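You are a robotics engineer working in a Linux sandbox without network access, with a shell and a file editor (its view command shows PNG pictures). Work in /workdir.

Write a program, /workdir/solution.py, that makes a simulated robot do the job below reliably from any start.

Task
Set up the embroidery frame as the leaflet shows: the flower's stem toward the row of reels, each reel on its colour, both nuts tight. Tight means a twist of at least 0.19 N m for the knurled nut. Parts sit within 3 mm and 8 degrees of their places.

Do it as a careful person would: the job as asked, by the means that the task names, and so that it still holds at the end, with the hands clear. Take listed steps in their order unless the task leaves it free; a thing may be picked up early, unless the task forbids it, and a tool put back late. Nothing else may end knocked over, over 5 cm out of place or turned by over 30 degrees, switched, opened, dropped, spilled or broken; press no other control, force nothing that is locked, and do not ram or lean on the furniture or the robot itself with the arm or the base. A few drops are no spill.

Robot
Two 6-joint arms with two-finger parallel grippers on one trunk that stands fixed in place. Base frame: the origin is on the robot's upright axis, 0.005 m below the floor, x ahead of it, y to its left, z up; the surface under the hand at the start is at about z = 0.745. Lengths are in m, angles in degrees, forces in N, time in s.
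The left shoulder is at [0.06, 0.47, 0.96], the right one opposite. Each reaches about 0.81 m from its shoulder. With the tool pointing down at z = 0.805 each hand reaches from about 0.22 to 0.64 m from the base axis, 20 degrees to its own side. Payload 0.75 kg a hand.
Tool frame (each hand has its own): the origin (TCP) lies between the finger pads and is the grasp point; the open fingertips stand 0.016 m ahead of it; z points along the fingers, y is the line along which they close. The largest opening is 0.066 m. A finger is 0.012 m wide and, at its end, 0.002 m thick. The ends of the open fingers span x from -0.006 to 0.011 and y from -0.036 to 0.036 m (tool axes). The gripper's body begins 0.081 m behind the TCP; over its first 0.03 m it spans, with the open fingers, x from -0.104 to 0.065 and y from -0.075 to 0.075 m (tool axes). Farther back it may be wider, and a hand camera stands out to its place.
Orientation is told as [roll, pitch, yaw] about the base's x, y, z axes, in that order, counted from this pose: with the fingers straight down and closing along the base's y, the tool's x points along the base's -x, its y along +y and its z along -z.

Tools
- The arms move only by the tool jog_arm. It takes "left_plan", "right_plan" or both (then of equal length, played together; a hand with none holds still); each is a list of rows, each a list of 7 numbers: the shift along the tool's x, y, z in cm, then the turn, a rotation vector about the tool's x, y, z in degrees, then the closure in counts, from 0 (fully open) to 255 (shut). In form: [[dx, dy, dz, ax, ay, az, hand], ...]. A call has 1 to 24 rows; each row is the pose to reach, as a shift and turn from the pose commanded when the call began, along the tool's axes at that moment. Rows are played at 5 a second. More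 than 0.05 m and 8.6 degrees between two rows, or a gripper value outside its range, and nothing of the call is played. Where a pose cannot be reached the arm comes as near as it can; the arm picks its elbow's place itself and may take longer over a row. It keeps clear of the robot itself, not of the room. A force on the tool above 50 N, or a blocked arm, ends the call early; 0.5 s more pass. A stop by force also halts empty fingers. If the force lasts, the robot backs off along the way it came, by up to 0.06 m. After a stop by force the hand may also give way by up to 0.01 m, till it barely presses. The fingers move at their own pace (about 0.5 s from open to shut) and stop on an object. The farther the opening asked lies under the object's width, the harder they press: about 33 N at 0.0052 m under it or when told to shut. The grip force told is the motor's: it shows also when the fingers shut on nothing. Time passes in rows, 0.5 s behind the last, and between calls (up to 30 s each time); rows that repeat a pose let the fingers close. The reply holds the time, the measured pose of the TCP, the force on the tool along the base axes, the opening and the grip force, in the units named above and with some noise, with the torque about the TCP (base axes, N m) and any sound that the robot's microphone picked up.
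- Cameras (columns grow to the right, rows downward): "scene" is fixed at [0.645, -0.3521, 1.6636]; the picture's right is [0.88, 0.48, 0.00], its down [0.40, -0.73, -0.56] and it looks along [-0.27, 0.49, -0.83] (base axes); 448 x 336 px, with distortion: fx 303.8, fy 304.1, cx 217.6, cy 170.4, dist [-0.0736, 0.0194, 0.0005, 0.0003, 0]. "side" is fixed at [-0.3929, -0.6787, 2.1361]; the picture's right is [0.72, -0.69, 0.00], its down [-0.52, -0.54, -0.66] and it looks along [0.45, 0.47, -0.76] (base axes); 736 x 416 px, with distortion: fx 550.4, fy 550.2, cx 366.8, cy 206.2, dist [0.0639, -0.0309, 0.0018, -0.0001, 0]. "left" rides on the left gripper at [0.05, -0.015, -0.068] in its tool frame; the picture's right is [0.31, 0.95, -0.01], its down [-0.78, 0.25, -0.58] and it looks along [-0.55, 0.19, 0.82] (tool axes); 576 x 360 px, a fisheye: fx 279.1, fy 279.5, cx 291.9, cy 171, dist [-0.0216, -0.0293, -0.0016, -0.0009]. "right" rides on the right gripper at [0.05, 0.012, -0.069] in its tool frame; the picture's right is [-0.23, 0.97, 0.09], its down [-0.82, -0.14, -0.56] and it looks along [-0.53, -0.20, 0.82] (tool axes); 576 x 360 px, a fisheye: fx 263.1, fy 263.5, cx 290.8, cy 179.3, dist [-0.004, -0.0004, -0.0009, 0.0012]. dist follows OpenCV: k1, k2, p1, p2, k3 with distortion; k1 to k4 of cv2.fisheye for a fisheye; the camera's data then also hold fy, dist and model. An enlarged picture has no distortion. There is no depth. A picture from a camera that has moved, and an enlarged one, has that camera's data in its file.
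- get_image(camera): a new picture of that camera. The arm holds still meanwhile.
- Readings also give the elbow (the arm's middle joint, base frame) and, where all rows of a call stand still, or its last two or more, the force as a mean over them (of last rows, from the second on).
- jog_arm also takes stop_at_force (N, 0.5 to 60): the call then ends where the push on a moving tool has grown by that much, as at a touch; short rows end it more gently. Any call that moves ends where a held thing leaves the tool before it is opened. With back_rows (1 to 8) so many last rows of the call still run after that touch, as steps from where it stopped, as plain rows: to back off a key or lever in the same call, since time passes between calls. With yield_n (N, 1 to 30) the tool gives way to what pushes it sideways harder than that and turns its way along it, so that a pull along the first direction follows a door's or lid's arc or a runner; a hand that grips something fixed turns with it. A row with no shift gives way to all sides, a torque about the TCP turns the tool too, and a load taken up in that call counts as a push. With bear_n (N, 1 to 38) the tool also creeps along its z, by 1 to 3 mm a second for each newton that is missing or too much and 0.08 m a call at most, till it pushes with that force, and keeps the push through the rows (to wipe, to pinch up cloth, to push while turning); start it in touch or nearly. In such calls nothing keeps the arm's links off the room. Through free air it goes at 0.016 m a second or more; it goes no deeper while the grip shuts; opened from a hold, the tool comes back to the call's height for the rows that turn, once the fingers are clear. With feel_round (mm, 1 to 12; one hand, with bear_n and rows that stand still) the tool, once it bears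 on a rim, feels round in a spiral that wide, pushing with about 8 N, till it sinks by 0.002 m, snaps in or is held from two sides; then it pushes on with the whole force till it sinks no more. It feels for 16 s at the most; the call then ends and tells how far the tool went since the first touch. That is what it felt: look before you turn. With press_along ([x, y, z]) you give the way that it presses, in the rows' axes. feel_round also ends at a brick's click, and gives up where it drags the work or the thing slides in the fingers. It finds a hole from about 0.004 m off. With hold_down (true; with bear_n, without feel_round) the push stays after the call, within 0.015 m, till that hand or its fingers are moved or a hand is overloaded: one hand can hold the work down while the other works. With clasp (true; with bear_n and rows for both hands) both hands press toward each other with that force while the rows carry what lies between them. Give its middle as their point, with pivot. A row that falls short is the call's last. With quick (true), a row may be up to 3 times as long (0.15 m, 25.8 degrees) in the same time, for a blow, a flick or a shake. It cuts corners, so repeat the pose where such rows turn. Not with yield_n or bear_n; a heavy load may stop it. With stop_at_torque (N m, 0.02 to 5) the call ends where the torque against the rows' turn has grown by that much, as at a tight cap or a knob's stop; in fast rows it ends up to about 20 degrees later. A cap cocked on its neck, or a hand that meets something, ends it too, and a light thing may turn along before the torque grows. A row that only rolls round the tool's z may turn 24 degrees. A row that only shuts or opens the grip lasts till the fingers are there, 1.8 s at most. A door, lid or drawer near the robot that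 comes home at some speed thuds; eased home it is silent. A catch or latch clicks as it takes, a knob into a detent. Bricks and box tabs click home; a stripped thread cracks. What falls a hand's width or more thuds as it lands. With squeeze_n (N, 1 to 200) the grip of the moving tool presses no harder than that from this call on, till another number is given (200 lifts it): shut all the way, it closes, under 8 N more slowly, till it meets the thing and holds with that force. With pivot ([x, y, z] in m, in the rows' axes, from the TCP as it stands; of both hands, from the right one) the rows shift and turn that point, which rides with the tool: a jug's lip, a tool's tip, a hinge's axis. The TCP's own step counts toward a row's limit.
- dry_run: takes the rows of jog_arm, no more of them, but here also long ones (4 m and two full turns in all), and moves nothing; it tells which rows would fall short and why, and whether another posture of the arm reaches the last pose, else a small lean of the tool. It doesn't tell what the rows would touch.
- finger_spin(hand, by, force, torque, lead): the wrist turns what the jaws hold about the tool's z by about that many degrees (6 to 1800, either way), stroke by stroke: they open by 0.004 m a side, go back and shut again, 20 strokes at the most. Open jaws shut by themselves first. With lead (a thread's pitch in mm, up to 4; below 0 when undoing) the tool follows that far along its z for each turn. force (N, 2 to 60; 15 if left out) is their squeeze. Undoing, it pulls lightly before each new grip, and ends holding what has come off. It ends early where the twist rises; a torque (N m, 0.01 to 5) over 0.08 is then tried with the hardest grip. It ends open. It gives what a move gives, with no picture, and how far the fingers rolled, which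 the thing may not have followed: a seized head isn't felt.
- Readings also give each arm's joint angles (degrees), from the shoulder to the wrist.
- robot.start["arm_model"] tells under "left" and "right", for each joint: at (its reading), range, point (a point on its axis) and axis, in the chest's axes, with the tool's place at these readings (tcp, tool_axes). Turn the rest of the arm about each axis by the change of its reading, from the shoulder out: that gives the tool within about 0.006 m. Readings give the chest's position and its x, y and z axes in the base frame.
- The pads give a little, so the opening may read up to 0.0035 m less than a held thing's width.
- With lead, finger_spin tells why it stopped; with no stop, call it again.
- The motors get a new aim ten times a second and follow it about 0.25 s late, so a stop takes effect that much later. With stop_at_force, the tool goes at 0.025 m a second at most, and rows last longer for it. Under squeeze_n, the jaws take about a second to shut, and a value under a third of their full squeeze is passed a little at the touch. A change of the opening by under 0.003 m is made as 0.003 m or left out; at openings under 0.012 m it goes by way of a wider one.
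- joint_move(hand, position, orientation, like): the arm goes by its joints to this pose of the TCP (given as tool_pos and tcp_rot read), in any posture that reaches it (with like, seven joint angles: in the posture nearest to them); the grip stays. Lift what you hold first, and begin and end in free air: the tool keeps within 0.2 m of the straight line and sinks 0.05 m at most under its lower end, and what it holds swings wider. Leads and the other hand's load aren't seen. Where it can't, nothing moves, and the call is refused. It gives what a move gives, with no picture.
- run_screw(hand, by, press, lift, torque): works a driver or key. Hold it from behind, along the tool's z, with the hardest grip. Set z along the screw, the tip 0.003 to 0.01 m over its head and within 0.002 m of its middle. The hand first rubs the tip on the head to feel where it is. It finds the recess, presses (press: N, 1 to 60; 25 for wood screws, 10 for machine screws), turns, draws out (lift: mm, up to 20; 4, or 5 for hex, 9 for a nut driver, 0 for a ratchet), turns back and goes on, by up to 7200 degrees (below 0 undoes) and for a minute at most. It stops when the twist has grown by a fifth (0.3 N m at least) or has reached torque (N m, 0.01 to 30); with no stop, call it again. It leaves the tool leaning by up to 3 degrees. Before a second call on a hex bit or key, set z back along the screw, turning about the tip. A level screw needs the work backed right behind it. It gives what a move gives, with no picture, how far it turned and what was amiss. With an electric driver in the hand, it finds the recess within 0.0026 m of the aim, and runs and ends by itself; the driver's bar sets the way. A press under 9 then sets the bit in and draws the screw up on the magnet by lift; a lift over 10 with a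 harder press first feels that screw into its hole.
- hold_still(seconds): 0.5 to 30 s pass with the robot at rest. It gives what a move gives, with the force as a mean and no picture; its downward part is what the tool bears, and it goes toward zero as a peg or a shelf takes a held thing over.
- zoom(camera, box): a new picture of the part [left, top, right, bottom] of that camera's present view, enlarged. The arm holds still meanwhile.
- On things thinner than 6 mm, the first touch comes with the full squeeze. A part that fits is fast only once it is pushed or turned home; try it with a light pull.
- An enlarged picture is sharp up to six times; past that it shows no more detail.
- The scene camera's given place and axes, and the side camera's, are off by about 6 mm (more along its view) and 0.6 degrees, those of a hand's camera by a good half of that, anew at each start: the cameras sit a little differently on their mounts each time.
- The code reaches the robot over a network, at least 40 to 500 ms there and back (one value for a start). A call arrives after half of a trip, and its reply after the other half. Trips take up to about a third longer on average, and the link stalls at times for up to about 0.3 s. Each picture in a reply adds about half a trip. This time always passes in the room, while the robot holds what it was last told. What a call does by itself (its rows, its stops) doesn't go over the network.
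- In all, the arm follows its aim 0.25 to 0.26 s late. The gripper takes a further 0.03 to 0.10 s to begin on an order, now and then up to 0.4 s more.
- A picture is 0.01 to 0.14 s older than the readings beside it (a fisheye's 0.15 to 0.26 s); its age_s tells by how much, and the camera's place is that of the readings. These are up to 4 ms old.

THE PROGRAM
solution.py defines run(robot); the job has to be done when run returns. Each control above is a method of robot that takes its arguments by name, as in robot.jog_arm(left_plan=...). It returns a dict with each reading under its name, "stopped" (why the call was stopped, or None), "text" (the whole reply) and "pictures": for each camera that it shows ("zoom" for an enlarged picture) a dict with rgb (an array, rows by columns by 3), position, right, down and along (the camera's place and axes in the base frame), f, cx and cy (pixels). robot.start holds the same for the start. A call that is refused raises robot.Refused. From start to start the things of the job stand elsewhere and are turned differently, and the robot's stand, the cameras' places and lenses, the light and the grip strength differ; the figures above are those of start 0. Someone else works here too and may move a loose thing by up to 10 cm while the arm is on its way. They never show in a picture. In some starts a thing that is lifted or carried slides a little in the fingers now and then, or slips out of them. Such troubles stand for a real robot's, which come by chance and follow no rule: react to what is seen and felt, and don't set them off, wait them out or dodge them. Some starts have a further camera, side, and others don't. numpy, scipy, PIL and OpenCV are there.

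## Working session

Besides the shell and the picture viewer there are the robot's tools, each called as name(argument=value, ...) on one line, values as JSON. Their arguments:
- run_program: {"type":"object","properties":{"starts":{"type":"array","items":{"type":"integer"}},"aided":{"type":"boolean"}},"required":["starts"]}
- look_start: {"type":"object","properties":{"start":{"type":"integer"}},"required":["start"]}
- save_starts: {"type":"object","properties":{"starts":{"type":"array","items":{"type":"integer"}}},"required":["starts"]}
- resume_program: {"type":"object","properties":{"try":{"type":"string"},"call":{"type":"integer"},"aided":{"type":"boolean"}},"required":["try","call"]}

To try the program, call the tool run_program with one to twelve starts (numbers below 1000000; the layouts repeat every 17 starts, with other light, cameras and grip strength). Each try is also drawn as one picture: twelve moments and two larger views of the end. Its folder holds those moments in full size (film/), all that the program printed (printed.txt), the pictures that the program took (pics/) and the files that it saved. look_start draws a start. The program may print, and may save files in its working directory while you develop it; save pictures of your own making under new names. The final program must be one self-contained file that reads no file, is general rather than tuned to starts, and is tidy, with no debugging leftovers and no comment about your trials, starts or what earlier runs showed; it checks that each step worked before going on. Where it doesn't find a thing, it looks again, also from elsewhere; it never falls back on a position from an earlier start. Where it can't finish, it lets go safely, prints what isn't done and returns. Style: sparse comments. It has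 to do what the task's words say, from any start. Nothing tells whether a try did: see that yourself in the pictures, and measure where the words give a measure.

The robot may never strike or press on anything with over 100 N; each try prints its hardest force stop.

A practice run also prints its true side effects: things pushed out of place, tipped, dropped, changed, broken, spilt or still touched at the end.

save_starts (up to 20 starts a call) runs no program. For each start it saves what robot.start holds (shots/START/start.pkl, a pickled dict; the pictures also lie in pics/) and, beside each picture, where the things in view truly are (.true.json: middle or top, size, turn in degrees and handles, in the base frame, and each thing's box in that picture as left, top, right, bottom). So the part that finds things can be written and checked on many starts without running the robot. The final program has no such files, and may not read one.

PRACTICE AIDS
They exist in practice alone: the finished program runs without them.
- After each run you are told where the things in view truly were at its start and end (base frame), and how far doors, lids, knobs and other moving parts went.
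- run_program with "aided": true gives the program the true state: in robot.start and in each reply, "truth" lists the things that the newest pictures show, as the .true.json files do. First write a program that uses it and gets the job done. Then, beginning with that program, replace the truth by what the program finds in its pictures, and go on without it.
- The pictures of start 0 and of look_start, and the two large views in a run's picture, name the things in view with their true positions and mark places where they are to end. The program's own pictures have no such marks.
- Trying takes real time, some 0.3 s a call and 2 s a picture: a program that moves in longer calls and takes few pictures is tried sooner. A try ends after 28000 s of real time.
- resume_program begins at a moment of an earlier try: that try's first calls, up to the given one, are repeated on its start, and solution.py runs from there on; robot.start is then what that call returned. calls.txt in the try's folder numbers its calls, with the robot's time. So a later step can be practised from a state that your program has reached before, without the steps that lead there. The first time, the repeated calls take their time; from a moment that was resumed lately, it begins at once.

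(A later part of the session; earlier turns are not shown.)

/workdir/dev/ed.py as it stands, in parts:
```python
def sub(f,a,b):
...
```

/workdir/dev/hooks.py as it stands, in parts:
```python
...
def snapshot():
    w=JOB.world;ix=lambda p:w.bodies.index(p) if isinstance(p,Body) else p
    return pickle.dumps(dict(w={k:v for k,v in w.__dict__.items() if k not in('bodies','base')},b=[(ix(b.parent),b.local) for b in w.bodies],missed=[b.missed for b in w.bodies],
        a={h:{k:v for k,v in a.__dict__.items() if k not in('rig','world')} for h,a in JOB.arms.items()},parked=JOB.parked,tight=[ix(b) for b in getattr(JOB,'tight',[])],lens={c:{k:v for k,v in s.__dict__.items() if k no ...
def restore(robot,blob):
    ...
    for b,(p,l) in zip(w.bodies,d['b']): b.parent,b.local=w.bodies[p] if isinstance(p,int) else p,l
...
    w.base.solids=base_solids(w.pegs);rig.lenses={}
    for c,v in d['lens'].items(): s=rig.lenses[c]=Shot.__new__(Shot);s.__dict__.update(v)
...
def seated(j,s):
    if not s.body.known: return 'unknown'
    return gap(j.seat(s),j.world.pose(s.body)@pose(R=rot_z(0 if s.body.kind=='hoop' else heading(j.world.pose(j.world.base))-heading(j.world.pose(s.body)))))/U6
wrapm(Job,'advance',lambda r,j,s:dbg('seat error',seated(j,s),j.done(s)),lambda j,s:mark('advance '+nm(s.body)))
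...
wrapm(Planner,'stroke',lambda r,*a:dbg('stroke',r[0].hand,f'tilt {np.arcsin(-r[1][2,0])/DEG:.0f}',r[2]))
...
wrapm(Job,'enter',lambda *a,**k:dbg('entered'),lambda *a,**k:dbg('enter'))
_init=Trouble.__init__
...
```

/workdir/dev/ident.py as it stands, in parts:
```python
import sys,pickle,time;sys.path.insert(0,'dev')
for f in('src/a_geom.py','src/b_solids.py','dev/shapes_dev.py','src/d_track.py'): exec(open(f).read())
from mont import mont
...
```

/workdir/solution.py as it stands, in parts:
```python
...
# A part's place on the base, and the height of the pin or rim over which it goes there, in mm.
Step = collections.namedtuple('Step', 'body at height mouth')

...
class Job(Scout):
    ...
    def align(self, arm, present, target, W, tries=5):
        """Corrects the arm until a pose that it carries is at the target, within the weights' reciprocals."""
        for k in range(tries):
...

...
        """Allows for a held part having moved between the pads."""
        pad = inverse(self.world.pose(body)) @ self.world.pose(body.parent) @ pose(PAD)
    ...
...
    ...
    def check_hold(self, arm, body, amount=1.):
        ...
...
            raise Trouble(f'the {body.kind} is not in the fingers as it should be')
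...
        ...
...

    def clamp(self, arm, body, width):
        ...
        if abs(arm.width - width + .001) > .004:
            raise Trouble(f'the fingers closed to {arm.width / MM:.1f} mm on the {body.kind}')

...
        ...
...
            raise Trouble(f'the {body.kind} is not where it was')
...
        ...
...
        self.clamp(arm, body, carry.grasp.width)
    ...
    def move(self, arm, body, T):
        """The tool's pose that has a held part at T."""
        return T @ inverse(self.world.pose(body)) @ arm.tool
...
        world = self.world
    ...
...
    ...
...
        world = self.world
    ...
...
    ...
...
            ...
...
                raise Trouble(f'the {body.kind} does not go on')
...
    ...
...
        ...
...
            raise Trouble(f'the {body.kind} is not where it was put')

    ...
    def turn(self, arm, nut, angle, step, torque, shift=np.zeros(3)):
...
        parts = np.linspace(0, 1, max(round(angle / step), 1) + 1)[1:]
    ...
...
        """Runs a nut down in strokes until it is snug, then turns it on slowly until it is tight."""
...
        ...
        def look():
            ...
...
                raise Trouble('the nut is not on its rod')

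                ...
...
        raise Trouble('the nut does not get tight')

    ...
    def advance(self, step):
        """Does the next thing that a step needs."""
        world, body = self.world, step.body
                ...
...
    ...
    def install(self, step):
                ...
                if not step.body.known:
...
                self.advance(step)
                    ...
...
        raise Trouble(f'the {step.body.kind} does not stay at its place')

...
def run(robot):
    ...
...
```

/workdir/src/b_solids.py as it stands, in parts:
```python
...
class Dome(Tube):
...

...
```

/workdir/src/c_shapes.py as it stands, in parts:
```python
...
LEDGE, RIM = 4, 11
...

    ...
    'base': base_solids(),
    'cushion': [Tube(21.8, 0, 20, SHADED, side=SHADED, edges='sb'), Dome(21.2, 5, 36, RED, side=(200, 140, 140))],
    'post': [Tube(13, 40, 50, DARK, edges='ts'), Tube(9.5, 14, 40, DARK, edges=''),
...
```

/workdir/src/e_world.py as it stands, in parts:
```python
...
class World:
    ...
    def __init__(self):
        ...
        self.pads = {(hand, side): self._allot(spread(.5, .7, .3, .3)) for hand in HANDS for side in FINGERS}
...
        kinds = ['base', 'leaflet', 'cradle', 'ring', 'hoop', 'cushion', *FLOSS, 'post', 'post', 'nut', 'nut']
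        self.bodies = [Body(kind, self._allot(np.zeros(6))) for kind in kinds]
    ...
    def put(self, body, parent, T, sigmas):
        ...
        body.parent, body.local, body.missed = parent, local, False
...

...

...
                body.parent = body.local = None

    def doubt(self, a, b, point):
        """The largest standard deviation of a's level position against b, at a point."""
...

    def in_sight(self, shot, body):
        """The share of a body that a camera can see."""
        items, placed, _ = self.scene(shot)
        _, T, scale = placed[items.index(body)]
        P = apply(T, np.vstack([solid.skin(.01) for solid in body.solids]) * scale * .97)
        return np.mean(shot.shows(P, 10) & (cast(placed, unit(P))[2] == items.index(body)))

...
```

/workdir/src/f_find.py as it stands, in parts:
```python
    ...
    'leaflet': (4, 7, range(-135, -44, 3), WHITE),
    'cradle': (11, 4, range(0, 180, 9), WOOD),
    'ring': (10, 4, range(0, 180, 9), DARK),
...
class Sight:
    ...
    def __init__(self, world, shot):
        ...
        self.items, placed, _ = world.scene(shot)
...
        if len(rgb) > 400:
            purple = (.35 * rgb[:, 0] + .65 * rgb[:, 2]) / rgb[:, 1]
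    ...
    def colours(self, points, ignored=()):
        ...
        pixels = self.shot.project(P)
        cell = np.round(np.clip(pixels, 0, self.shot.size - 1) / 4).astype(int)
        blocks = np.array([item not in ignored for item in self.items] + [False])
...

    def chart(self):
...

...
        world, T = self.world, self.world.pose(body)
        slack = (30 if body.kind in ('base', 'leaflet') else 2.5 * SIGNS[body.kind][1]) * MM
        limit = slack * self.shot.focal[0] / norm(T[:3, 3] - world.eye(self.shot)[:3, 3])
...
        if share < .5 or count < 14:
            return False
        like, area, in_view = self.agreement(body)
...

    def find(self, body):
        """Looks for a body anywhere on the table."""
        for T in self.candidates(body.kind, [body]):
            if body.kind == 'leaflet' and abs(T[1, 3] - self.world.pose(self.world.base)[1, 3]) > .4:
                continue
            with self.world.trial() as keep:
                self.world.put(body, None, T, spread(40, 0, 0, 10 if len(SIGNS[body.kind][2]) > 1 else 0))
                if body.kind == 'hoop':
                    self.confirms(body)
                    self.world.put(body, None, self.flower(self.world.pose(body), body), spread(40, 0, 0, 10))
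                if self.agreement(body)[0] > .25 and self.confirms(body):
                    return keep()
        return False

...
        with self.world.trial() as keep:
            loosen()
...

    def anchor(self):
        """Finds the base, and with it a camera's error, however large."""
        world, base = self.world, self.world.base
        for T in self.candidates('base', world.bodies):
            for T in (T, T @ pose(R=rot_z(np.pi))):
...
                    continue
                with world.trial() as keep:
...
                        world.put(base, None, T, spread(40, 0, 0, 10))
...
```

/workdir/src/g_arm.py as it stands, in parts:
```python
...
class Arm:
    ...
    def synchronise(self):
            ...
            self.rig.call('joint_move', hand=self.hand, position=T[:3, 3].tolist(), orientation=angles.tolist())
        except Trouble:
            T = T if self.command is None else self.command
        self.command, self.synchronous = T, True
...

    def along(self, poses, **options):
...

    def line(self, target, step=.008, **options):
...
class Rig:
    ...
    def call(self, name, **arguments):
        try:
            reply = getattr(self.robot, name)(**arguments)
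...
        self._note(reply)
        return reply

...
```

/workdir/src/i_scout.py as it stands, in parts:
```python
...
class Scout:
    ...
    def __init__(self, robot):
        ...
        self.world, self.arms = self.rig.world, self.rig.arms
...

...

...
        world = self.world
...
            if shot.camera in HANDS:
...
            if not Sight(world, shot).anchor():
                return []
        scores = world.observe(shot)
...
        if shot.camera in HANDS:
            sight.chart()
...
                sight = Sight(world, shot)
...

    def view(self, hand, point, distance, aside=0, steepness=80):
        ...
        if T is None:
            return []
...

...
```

```bash
cd /workdir && python3 - <<'E'
exec(open('dev/ed.py').read())
f='src/c_shapes.py'
sub(f,'Dome(21.2, 5, 36, RED)','Dome(21.2, 5, 36, RED, side=(200, 140, 140))')
sub(f,'PITCH, LEAD_IN = 1.25, 2.5','PITCH, LEAD_IN, THREAD = 1.25, 2.5, 12')
sub('src/b_solids.py','"""The spheroid within a cylinder."""','"""The spheroid within a cylinder; its side colour is the sheen at its outline."""')
f='src/e_world.py'
sub(f,"""        self.forget(body.slot, sigmas)

""",'''        self.forget(body.slot, np.zeros(6))
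        self.jolt(body, sigmas)

    def jolt(self, body, sigmas):
        """Allows for a body having moved, along the table's axes."""
        self.loosen(body.slot, sigmas, pose(R=self.pose(body)[:3, :3].T))

    def unlearn(self):
        """Doubts all that was learnt, except for what is on the base."""
        count = len(self.first_doubt)
        self.P[:count] = self.P[:, :count] = 0
        self.P[:count, :count] = self.first_doubt
        self.anchored, self.base.missed = set(), True
        for body in self.bodies[1:]:
            if body.parent is not self.base:
                body.parent = body.local = None

''')
sub(f,"        kinds = ['base',","        self.first_doubt = self.P.copy()\n        kinds = ['base',")
sub(f,"def in_sight(self, shot, body):\n","def in_sight(self, shot, body):\n        \"\"\"The share of a body that a camera can see.\"\"\"\n")
sub(f,"== items.index(body))) > .35","== items.index(body)))")
sub(f,"* scale * [.97, .97, .97])","* scale * .97)")

f='src/f_find.py'
s=open(f).read()
s=s.replace("range(0, 180, 12)","range(0, 180, 9)")
s=s.replace('''        self.depth, _, self.owner = cast(placed, rays.reshape(-1, 3))
        self.columns = pixels.shape[1]
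        down = rays @ eye[:3, :3].T
        ground = eye[:3, 3] + down * (world.table - eye[2, 3]) / np.minimum(down[..., 2:], -1e-6)
        rgb = shot.sample(pixels)
        bare = shot.shows(rays) & (self.owner < 0).reshape(rays.shape[:2]) & (rgb[..., 1] > 65)
        rgb = rgb[bare & (np.abs(ground[..., :2] - [.5, .05]) < [.27, .5]).all(-1)]
''','''        depth, self.expected, self.owner = (a.reshape(*rays.shape[:2], *a.shape[1:])
                                            for a in cast(placed, rays.reshape(-1, 3)))
        self.rays = rays @ eye[:3, :3].T
        depth = np.minimum(depth, (world.table - eye[2, 3]) / np.minimum(self.rays[..., 2], -1e-6))
        self.ground = eye[:3, 3] + self.rays * depth[..., None]
        self.rgb = shot.sample(pixels) * shot.shows(rays)[..., None]
        middle = (np.abs(self.ground[..., :2] - [.5, .05]) < [.27, .5]).all(-1)
        rgb = self.rgb[middle & (self.owner < 0) & (self.rgb[..., 1] > 65)]
''')
s=s.replace('''        cell = np.round(np.clip(pixels, 0, self.shot.size - 1) / 4).astype(int) @ [1, self.columns]
        blocks = np.array([item not in ignored for item in self.items] + [False])
        return self.shot.sample(pixels) * self.gain, self.shot.shows(P) & ~blocks[self.owner[cell]]
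''','''        cell = np.round(np.clip(pixels, 0, self.shot.size - 1) / 4).astype(int)
        blocks = np.array([item not in ignored for item in self.items] + [False])
        return self.shot.sample(pixels) * self.gain, self.shot.shows(P) & ~blocks[self.owner[cell[..., 1], cell[..., 0]]]
''')
i=s.index("    def confirms(self")
s=s[:i]+'''    def confirms(self, body, start=None):
        world, T = self.world, self.world.pose(body)
        slack = (30 if body.kind in ('base', 'leaflet') else 2.5 * SIGNS[body.kind][1]) * MM
        limit = slack * self.shot.focal[0] / norm(T[:3, 3] - world.eye(self.shot)[:3, 3])
        share, count = world.fit(self.shot, [body], limit, start).get(body, (0, 0))
        if share < .5 or count < 14:
            return False
        like, area, in_view = self.agreement(body)
        return like > .5 and area > 30 and in_view > (.35 if body is world.base and world.pegs else .55)

    def find(self, body):
        """Looks for a body anywhere on the table."""
        for T in self.candidates(body.kind, [body]):
            if body.kind == 'leaflet' and abs(T[1, 3] - self.world.pose(self.world.base)[1, 3]) > .4:
                continue
            with self.world.trial() as keep:
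                self.world.put(body, None, T, spread(40, 0, 0, 10 if len(SIGNS[body.kind][2]) > 1 else 0))
                if body.kind == 'hoop':
                    self.confirms(body)
                    self.world.put(body, None, self.flower(self.world.pose(body), body), spread(40, 0, 0, 10))
                if self.agreement(body)[0] > .25 and self.confirms(body):
                    return keep()
        return False

    def retrieve(self, body, loosen):
        """Looks for a body near where it was, after a function has widened the doubt about it."""
        with self.world.trial() as keep:
            loosen()
            share, count = self.world.settle(self.shot, [body], 20, .75, 60).get(body, (0, 0))
            return share > .45 and count >= 14 and self.agreement(body)[0] > .3 and keep()

    def anchor(self):
        """Finds the base, and with it a camera's error, however large."""
        world, base = self.world, self.world.base
        for T in self.candidates('base', world.bodies):
            for T in (T, T @ pose(R=rot_z(np.pi))):
                if base.known and abs(heading(T @ inverse(world.pose(base)))) > (80 if base.missed else 25) * DEG:
                    continue
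                with world.trial() as keep:
                    if not base.known or base.missed:
                        world.put(base, None, T, spread(40, 0, 0, 10))
                    if self.confirms(base, world.shifted(self.shot, T @ inverse(world.pose(base)))):
                        order = world.pegs or self.peg_colours(world.pose(base))
                        if order:
                            world.pegs, base.solids = order, base_solids(order)
                            world.anchored.add(self.shot.camera)
                            return keep()
        return False


'''
open(f,'w').write(s)

f='src/i_scout.py'
s=open(f).read();i=s.index("    def study(self")
s=s[:i]+'''    def study(self, shot):
        """Takes in a picture and looks in it for what is missing; tells which things are where they were."""
        world = self.world
        if shot.camera not in world.anchored:
            if shot.camera in HANDS:
                world.settle(shot, [shot.camera], 12, .92)
            if not Sight(world, shot).anchor():
                return []
        scores = world.observe(shot)
        shown, sight = matched(scores), Sight(world, shot)
        if shot.camera in HANDS:
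            sight.chart()
        for body in world.bodies if shot.camera in HANDS else world.all('leaflet'):
            share, count = scores.get(body, (0, 0))
            if body in shown:
                body.missed = False
            elif share < .25 and count >= 18 and body.parent is None and world.in_sight(shot, body) > .5:
                body.missed = True
            if (body.missed or not body.known) and (sight.anchor() if body is world.base else sight.find(body)):
                sight = Sight(world, shot)
        return shown

    def view(self, hand, point, distance, aside=0, steepness=80):
        T = self.planner.vantage(self.arms[hand], np.array(point), distance, aside, steepness)
        if T is None:
            return []
        arm = self.use(hand)
        self.travel(arm, T)
        if arm.opening < OPEN:
            arm.grip(OPEN)
        return self.study(self.rig.picture(hand))

    def calibrate(self, hand):
        """Learns an arm's errors from views of the base."""
        world, side, count = self.world, np.sign(SHOULDER[hand][1]), 0
        for y, distance, aside, steepness in ((.1, .48, 0, 72), (-.1, .4, 35, 55), (.25, .34, -30, 75), (0, .48, -15, 50),
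                                              (.1, .44, 50, 70), (.2, .4, 15, 60), (-.15, .44, -45, 62)):
            point = world.pose(world.base)[:3, 3] if world.base.known else (.44, y * side, world.table)
            world.anchored.discard(hand)
            count += world.base in self.view(hand, point, distance, aside * side, steepness)
            if count == 3:
                break
        if not count:
            raise Trouble(f'the {hand} camera does not find the base')
        world.anchored.add(hand)

    def search(self):
        """Looks for the things that are not where they were: about their last places, then all over the table."""
        world = self.world
        for body in world.bodies:
            if body.known and body.missed:
                point = np.append(world.pose(body)[:2, 3], world.table)
                hands = sorted(HANDS, key=lambda hand: norm(point - SHOULDER[hand]))
                for hand, way in itertools.product(hands, ((.36, 0, 68), (.27, 40, 55), (.27, -40, 80))):
                    if body.missed:
                        self.view(hand, point, *way)
                if body.missed and body is not world.base:
                    body.parent = body.local = None
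        for aside, steepness, distance in ((25, 62, .36), (-30, 75, .28), (0, 50, .42)):
            for (hand, side), (x, y) in itertools.product((('right', -1), ('left', 1)), self.SPOTS):
                if all(body.known or body in self.given_up for body in world.bodies):
                    return
                self.view(hand, (x, y * side, world.table), distance, aside * side, steepness)
        self.given_up = [body for body in world.bodies if not body.known]

    def survey(self):
        world = self.world
        for arm in self.arms.values():
            if arm.command is None:
                arm.synchronise()
        for arm in sorted(self.arms.values(), key=lambda arm: -arm.tool[2, 3]):
            self.park(arm)
        world.unlearn()
        self.given_up = []
        for hand, side in zip(HANDS, (1, -1)):
            self.overlook()
            self.calibrate(hand)
            for (x, y), aside in zip(self.SPOTS[:2], (-25, 20)):
                self.view(hand, (x, y * side + .07, world.table), .4, aside * side)
        self.overlook()
        self.search()

    def overlook(self):
        for camera in self.rig.fixed:
            if camera not in self.world.anchored:
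                self.study(self.rig.close_up(camera, (.54, .04, self.world.table + .03), .38))


'''
s=s.replace("self.planner, self.parked = Planner(self.world), set()","self.planner, self.parked, self.given_up = Planner(self.world), set(), []")
open(f,'w').write(s)
E
cat > src/j_job.py <<'E'
# ---------------------------------------------------------------- the job

SNUG, TIGHT = .13, (.29, .25, .21)
THREADED = ('post', 'cradle', 'ring')
# The points of the wide parts that each have to sink for the part to be on.
PROBES = {'cradle': circle(.09, 2), 'ring': circle(.09, 2), 'hoop': circle(.05, 4)}

# A part's place on the base, and the height of the pin or rim over which it goes there, in mm.
Step = collections.namedtuple('Step', 'body at height mouth')


def weights(across, up, tilt, turn):
    return np.diag(1 / spread(across, up, tilt, turn))


def probes(body):
    return level(PROBES.get(body.kind, np.zeros((1, 2))), 0)


class Job(Scout):
    def __init__(self, robot):
        super().__init__(robot)
        self.tight = set()

    def align(self, arm, present, target, W, tries=5):
        """Corrects the arm until a pose that it carries is at the target, within the weights' reciprocals."""
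        for k in range(tries):
            error = gap(present(), target)
            if norm(W @ error) < 1.2 + .15 * k:
                break
            arm.nudge(error, present()[:3, 3], W)
        return norm(W @ gap(present(), target)) < 3

    def shake(self, body, amount):
        """Allows for a held part having moved between the pads."""
        pad = inverse(self.world.pose(body)) @ self.world.pose(body.parent) @ pose(PAD)
        self.world.loosen(body.slot, np.array([1.5 * MM, .5 * MM, 1.5 * MM, 2 * DEG, 3 * DEG, 1.5 * DEG]) * amount, pad)

    def watch(self, arm, body, loosen):
        """Whether the hand's camera finds a part at its estimated place, or near it."""
        shot = self.rig.picture(arm.hand)
        return body in self.study(shot) or Sight(self.world, shot).retrieve(body, loosen)

    def check_hold(self, arm, body, amount=1.):
        self.shake(body, amount)
        if arm.width < .003 or not self.watch(arm, body, lambda: self.shake(body, 3.5)):
            raise Trouble(f'the {body.kind} is not in the fingers as it should be')
        slide = self.world.x[body.slot]
        pad = apply(inverse(body.local), PAD)
        if norm(apply(twist(slide), pad) - pad) > .009 or norm(slide[3:5]) > 15 * DEG:
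            raise Trouble(f'the {body.kind} has slid in the fingers')

    def clamp(self, arm, body, width):
        arm.grip(0)
        if abs(arm.width - width + .001) > .004:
            raise Trouble(f'the fingers closed to {arm.width / MM:.1f} mm on the {body.kind}')

    def pick(self, arm, body, carry):
        world = self.world
        relative = inverse(world.pose(body)) @ carry.source
        depth = (HEIGHT[body.kind] - HOLDS[body.kind][0] + 10 * np.sin(lean(carry.source))) * MM * world.scale

        def target():
            return world.pose(body) @ relative @ carry.grasp.tool

        def pad():
            return arm.tool @ pose(PAD)

        self.travel(arm, raised(target(), depth + .02))
        arm.grip(carry.grasp.width + .012)
        world.jolt(body, spread(1.5, 0, 0, 1))
        if not self.watch(arm, body, lambda: world.jolt(body, spread(5, 0, 0, 5))):
            raise Trouble(f'the {body.kind} is not where it was')
        if norm(gap(target(), carry.source @ carry.grasp.tool)[:3]) > .015:
            return False
        arm.line(raised(target(), depth + .004))
        self.align(arm, pad, raised(target(), depth + .004) @ pose(PAD), weights(1.8, 4, 2, 3))
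        arm.line(raised(target(), .001), .005)
        if not self.align(arm, pad, target() @ pose(PAD), weights(.9, .8, 2, 3), 7):
            raise Trouble(f'the fingers do not get round the {body.kind}')
        self.clamp(arm, body, carry.grasp.width)
        world.put(body, arm.hand, world.pose(body) @ relative, np.zeros(6))
        return True

    def move(self, arm, body, T):
        """The tool's pose that has a held part at T."""
        return T @ inverse(self.world.pose(body)) @ arm.tool

    def locate(self, arm, body, mouth):
        """Looks at a held part against the base, from further cameras if need be; tells whether it is in a mouth."""
        world = self.world
        world.jolt(world.base, spread(.8, 0, 0, .35))
        self.check_hold(arm, body, .5)
        point = world.pose(body)[:3, 3]
        for camera in [HANDS[arm.hand == 'left']] + self.rig.fixed:
            if (camera in world.anchored and world.doubt(body, world.base, point) > .25 * MM
                    and world.in_sight(self.rig.lenses[camera], body) > .25 and self.caught(body, mouth()).any()):
                world.observe(self.rig.close_up(camera, point, .13 if body.kind in WALLS else .07))
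        return not self.caught(body, mouth()).any()

    def caught(self, body, mouth):
        """How far the probes of a part that have not sunk into a mouth lie from their places; zero for the others."""
        miss = apply(self.world.pose(body), probes(body)) - apply(mouth, probes(body))
        return miss * (miss[:, 2] + norm(miss[:, :2]) > (.3 if body.kind == 'nut' else -1.5) * MM)[:, None]

    def thrust(self, arm, body, mouth, aside, accuracy):
        """Lines a part up over a mouth and lowers it by the shoulder alone, which is exact."""
        world = self.world
        arc = jacobian(arm.hand, arm.q, mouth()[:3, 3])[:, 1]
        arc /= arc[2]

        def hover():
            return pose(mouth()[:3, 3] + [*aside, 0] + arc[:3] * .0055, rot(arc[3:] * .0055) @ mouth()[:3, :3])

        W = weights(accuracy, 2.5, 1, {1: 2, 2: .7 * accuracy}.get(HOLDS[body.kind][1], 15))
        W[[0, 1, 3, 4, 5], 2] = -(W @ arc)[[0, 1, 3, 4, 5]]
        if abs(gap(world.pose(body), hover())[2]) > .003:
            arm.line(self.move(arm, body, hover()), .005)
        if self.locate(arm, body, mouth):
            return True
        self.align(arm, lambda: world.pose(body), hover(), W, 9)
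        sink = gap(world.pose(body), raised(mouth(), -.0065))[2]
        step = np.eye(6)[1] * sink / jacobian(arm.hand, arm.q, mouth()[:3, 3])[2, 1]
        arm.follow([arm.q + step * k / 5 for k in range(1, 6)], learn=False)
        return self.locate(arm, body, mouth)

    def coax(self, arm, body, mouth):
        """Slides a part that rests on the edge of a mouth toward its middle, pressing lightly."""
        T = self.world.pose(body)
        push, levers = -unit(self.caught(body, mouth()) * [1, 1, 0]), probes(body) @ T[:3, :3].T
        shift, turn = push.mean(0), np.cross(levers, push)[:, 2].sum() / ((levers ** 2).sum() + 1e-9)
        time = np.arange(1, 19)
        ways, depths = np.interp(time, (0, 10, 18), (0, .0035, .001)), np.interp(time, (0, 10, 18), (.0005, .0025, .006))
        arm.along([pose(shift * way - UP * depth) @ turned(arm.tool, T[:3, 3], turn * way)
                   for way, depth in zip(ways, depths)], learn=False)
        self.locate(arm, body, mouth)

    def enter(self, arm, body, goal, drop):
        """Starts a part on its pins or in its recess, and takes it past the shoulder below the rods' threads."""
        stages = [(drop, .4, iter(np.vstack([np.zeros((3, 2)), circle(1.5 * MM, 5)])))]
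        if body.kind in THREADED:
            asides = np.vstack([np.zeros((3, 2)), circle(.5 * MM, 5), circle(.8 * MM, 4)])
            stages.append((drop - THREAD * MM * self.world.scale, .28, iter(asides)))
        while left := [stage for stage in stages if self.caught(body, goal(stage[0])).any()]:
            height, accuracy, asides = left[0]
            aside, mouth = next(asides, None), functools.partial(goal, height)
            if aside is None:
                raise Trouble(f'the {body.kind} does not go on')
            if not self.thrust(arm, body, mouth, aside, accuracy):
                self.coax(arm, body, mouth)

    def release(self, arm, body, parent, T):
        world = self.world
        short = max(gap(T, world.pose(body))[2], 0) / MM
        arm.grip(arm.width + .012)
        world.put(body, parent, T, spread(1.5, 1 + short, 1, 2) if parent else spread(2, 0, 0, 2))
        arm.line(above(arm.hand, arm.tool, .05), .007)
        world.jolt(world.base, spread(1, 0, 0, .4) * bool(parent))
        if not self.watch(arm, body, lambda: world.jolt(body, spread(3, 6, 3, 4) if parent else spread(8, 0, 0, 8))):
            raise Trouble(f'the {body.kind} is not where it was put')

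    def lower(self, arm, body, T):
        for _ in range(3):
            arm.line(self.move(arm, body, raised(T, -.001)), .004, learn=False)
            if gap(T, self.world.pose(body))[2] < .002:
                break

    def turn(self, arm, nut, angle, step, torque, shift=np.zeros(3)):
        """Screws a held nut down by an angle, bearing on the base; tells whether the twist rose to the torque."""
        parts = np.linspace(0, 1, max(round(angle / step), 1) + 1)[1:]
        point = self.world.pose(nut)[:3, 3]
        sinks = PITCH * MM * angle / (2 * np.pi) * parts + np.minimum(np.arange(len(parts)) + 1, 3) * MM
        if lean(arm.tool) > 175.5 * DEG:
            path = arm.q + np.outer(parts * angle, np.eye(6)[5])
            path[:, 1] -= sinks / jacobian(arm.hand, arm.q, point)[2, 1]
            return arm.follow(path, learn=False, stop_at_torque=torque)
        return arm.along([pose(shift * part - UP * sink) @ turned(arm.tool, point, -angle * part)
                          for part, sink in zip(parts, sinks)], learn=False, stop_at_torque=torque)

    def tighten(self, step):
        """Runs a nut down in strokes until it is snug, then turns it on slowly until it is tight."""
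        world, nut = self.world, step.body
        arm, first, notches = self.planner.stroke(self.arms.values(), nut, self.seat(step))
        width, home, snug, stops = 2 * RADIUS['nut'] * MM * world.scale, world.pose(nut)[:3, 3], False, 0

        def start(notch=0):
            return pose(world.pose(nut)[:3, 3], rot_z(-notch * NOTCH)) @ first

        def look():
            world.jolt(world.base, spread(1.5, 0, 0, 3 if stops else .7))
            world.jolt(nut, spread(.1, .3 + notches / 50, .1, 0))
            if not self.watch(arm, nut, lambda: world.jolt(nut, spread(1, 3, 3, 0))):
                raise Trouble('the nut is not on its rod')

        self.travel(self.use(arm.hand), raised(start(notches // 2), .03))
        arm.grip(width + .014)
        look()
        arm.line(raised(start(notches // 2), .003), .005)
        for _ in range(12 + 600 // notches):
            done = round((heading(first @ inverse(arm.tool)) + 2 * NOTCH) % (2 * np.pi) / NOTCH) - 2
            arm.along([raised(start(k), .003) for k in range(done, 0, -1)] + [start()])
            look()
            if not self.align(arm, lambda: arm.tool @ pose(PAD), start() @ pose(PAD), weights(.9, 1, 1.2, 6)):
                continue
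            self.clamp(arm, nut, width)
            if snug and self.sits(step):
                if self.turn(arm, nut, min(notches * NOTCH, 24 * DEG), 1.5 * DEG, TIGHT[:stops][-1]):
                    self.tight.add(nut)
                snug = False
            else:
                drift = np.clip(home - world.pose(nut)[:3, 3], -.002, .002) * [1, 1, 0]
                snug = self.turn(arm, nut, notches * NOTCH, NOTCH, SNUG + .05 * bool(snug), drift)
                stops = stops + 1 if snug else 0
            arm.grip(width + .014)
            if not arm.synchronous:
                arm.synchronise()
            if nut in self.tight:
                arm.line(above(arm.hand, arm.tool, .05), .007)
                return look()
        raise Trouble('the nut does not get tight')

    def seat(self, step):
        return self.world.pose(self.world.base) @ pose(np.array([*step.at, step.height]) * MM * self.world.scale)

    def sits(self, step):
        body = step.body
        if not body.known or body.missed or body.parent is not self.world.base:
            return False
        T = inverse(self.seat(step)) @ self.world.pose(body)
        period = 2 * np.pi / HOLDS[body.kind][1]
        return (norm(T[:2, 3]) < .003 and T[2, 3] < .0022 and lean(T) < 5 * DEG
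                and (body.kind not in WALLS or lean(T) < 1.8 * DEG and abs(wrap(heading(T), period)) < 5 * DEG))

    def done(self, step):
        return self.sits(step) and (step.body.kind != 'nut' or step.body in self.tight)

    def advance(self, step):
        """Does the next thing that a step needs."""
        world, body = self.world, step.body
        drop = (step.mouth - step.height) * MM * world.scale
        nearest = min(turns(self.seat(step), HOLDS[body.kind][1]), key=lambda T: norm(gap(T, world.pose(body))))
        miss = apply(world.pose(body), probes(body)) - apply(nearest, probes(body))
        started = body.kind in (*THREADED, 'nut') and (np.abs(miss) < [.003, .003, drop + MM]).all()
        if body.kind == 'nut' and started:
            return self.tighten(step)
        lift = drop - LEAD_IN * MM if body.kind == 'nut' else 0
        carry, direct = self.planner.carry(body, raised(self.seat(step), lift))
        parent = world.base if started or carry.goal[2, 3] > world.table + .01 else None
        seat, former = inverse(world.pose(parent)) @ (nearest if started else carry.goal), body.parent
        arm = self.use(carry.hand)

        def goal(height):
            return raised(world.pose(parent) @ seat, height)

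        if not self.pick(arm, body, carry):
            return
        source = world.pose(body)
        try:
            if not started:
                arm.line(above(arm.hand, arm.tool, .03), .006)
                self.check_hold(arm, body)
                self.travel(arm, self.move(arm, body, goal((drop - lift) * direct + .02)))
                self.check_hold(arm, body)
                if parent and parent.missed:
                    raise Trouble('the base is not where it was')
            if direct or started:
                self.enter(arm, body, goal, drop - lift)
        except Trouble:
            if arm.width > .003 and not started:
                self.travel(arm, self.move(arm, body, raised(source, .02)))
                self.lower(arm, body, source)
                self.release(arm, body, former, source)
            raise
        if direct and body.kind == 'nut':
            self.turn(arm, body, self.planner.sweep(arm, body, arm.tool, -1) * NOTCH, NOTCH, SNUG)
        else:
            self.lower(arm, body, goal(0))
        self.release(arm, body, parent, goal(0))

    def let_go(self):
        for arm in self.arms.values():
            body = self.load(arm)
            if not arm.opening:
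                arm.grip(arm.width + .012)
            if body:
                self.world.put(body, None, pose([*self.world.pose(body)[:2, 3], self.world.table]), np.zeros(6))
                body.missed = True

    def install(self, step):
        failures = 0
        for _ in range(12):
            try:
                self.search()
                if self.done(step):
                    return
                if not step.body.known:
                    raise Trouble(f'the {step.body.kind} is nowhere to be seen')
                self.advance(step)
            except Trouble:
                failures += 1 if step.body.known else 3
                if failures > 5:
                    raise
                self.let_go()
                step.body.missed = True
                if failures in (2, 3) and not step.body.known or failures in (2, 4):
                    self.survey()
        raise Trouble(f'the {step.body.kind} does not stay at its place')

    def steps(self):
        world, middle, shelf = self.world, np.mean(RODS, 0), BOARD_TOP + HEIGHT['post']
        ears = shelf + HEIGHT['cradle']
        return [*(Step(*world.all(colour), at, BOARD_TOP, PEG_TOP) for colour, at in zip(world.pegs or FLOSS, PEGS)),
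                Step(*world.all('cushion'), WELL, BOARD_TOP, WELL_TOP),
                *(Step(body, at, BOARD_TOP, ROD_TOP) for body, at in zip(world.all('post'), RODS)),
                Step(*world.all('cradle'), middle, shelf, ROD_TOP),
                Step(*world.all('hoop'), middle, shelf + LEDGE, shelf + RIM),
                Step(*world.all('ring'), middle, ears, ROD_TOP),
                *(Step(body, at, ears + HEIGHT['ring'], ROD_TOP) for body, at in zip(world.all('nut'), RODS))]

    def withdraw(self):
        self.let_go()
        for arm in self.arms.values():
            with contextlib.suppress(Trouble):
                self.park(arm)


def run(robot):
    job = Job(robot)
    try:
        job.survey()
        for step in job.steps():
            job.install(step)
    except Trouble as trouble:
        print(f'Stopped: {trouble}.')
    job.withdraw()
    left = [step.body.kind + ' reel' * (step.body.kind in FLOSS) for step in job.steps() if not job.done(step)]
    print('Not done: ' + ', '.join(left) + '.' if left else 'The frame is set up.')
E
python3 - <<'E'
exec(open('/workdir/dev/ed.py').read())
f='/workdir/src/g_arm.py'
sub(f,"""    def along(self, poses, sway=0., **options):
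        path = np.array([self.solve(T) for T in poses]) + self.q - self.solve(self.tool)
        path[:-1, 0] += sway / norm(self.tool[:3, 3] - SHOULDER[self.hand]) * np.sin(np.arange(1, len(path)) * np.pi / 3)
        return self.follow(path, **options)
""","""    def along(self, poses, **options):
        return self.follow(np.array([self.solve(T) for T in poses]) + self.q - self.solve(self.tool), **options)
""")
sub(f,"""        reply = getattr(self.robot, name)(**arguments)
""","""        try:
            reply = getattr(self.robot, name)(**arguments)
        except self.robot.Refused as refusal:
            raise Trouble(f'{name} was refused ({refusal})') from refusal
""")
sub(f,"        except self.rig.robot.Refused:\n","        except Trouble:\n")
f='/workdir/dev/hooks.py'
s=open(f).read()
s=s.replace("j.world.pose(j.world.base)@j.seat(s,s.height)","j.seat(s)")
i=s.index("wrapm(Job,'place'");j=s.index("wrapm(Job,'enter'")
s=s[:i]+'''wrapm(Job,'release',lambda r,j,arm,b,*a,**k:dbg('placed',err(b),j.world.x[b.slot]/U6))
def rel(j,b,m):
    T=j.world.pose(b);v=T[:3,3]-SHOULDER[b.parent];return (apply(T,probes(b))-apply(m(),probes(b)))@rot_z(np.arctan2(v[1],v[0]))/MM
wrapm(Job,'thrust',lambda r,j,arm,b,m,a,acc:dbg('thrust',b.kind,acc,a/MM,r,*rel(j,b,m)))
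wrapm(Job,'coax',lambda r,j,arm,b,m:dbg('coax',b.kind,not j.caught(b,m()).any(),*rel(j,b,m)))
wrapm(Sight,'retrieve',lambda r,s,b,*a:dbg('RETRIEVE',b.kind,r,err(b)))
wrapm(Scout,'survey',lambda r,s:dbg('surveyed',f'scale {s.world.scale:.3f}',sorted(s.world.anchored)),lambda s:dbg('SURVEY'))
wrapm(Scout,'study',lambda r,s,sh:(m:=[b.kind for b in s.world.bodies if b.missed and b.known]) and dbg('MISSED',m))
'''+s[j:]
s=s.replace("b=[(ix(b.parent),b.local) for b in w.bodies],","b=[(ix(b.parent),b.local) for b in w.bodies],missed=[b.missed for b in w.bodies],")
s=s.replace("    w.base.solids=base_solids(w.pegs);rig.lenses={}","    for b,m in zip(w.bodies,d.get('missed',[])): b.missed=m\n    w.base.solids=base_solids(w.pegs);rig.lenses={}")
open(f,'w').write(s)
E
cat > dev/x_all.py <<'E'
_steps=Job.steps
Job.tighten=lambda self,step:(_ for _ in ()).throw(SystemError('end of test'))
E
dev/build.sh dev/x_all.py; python3 --version
```

```text
Python 3.13.15
```

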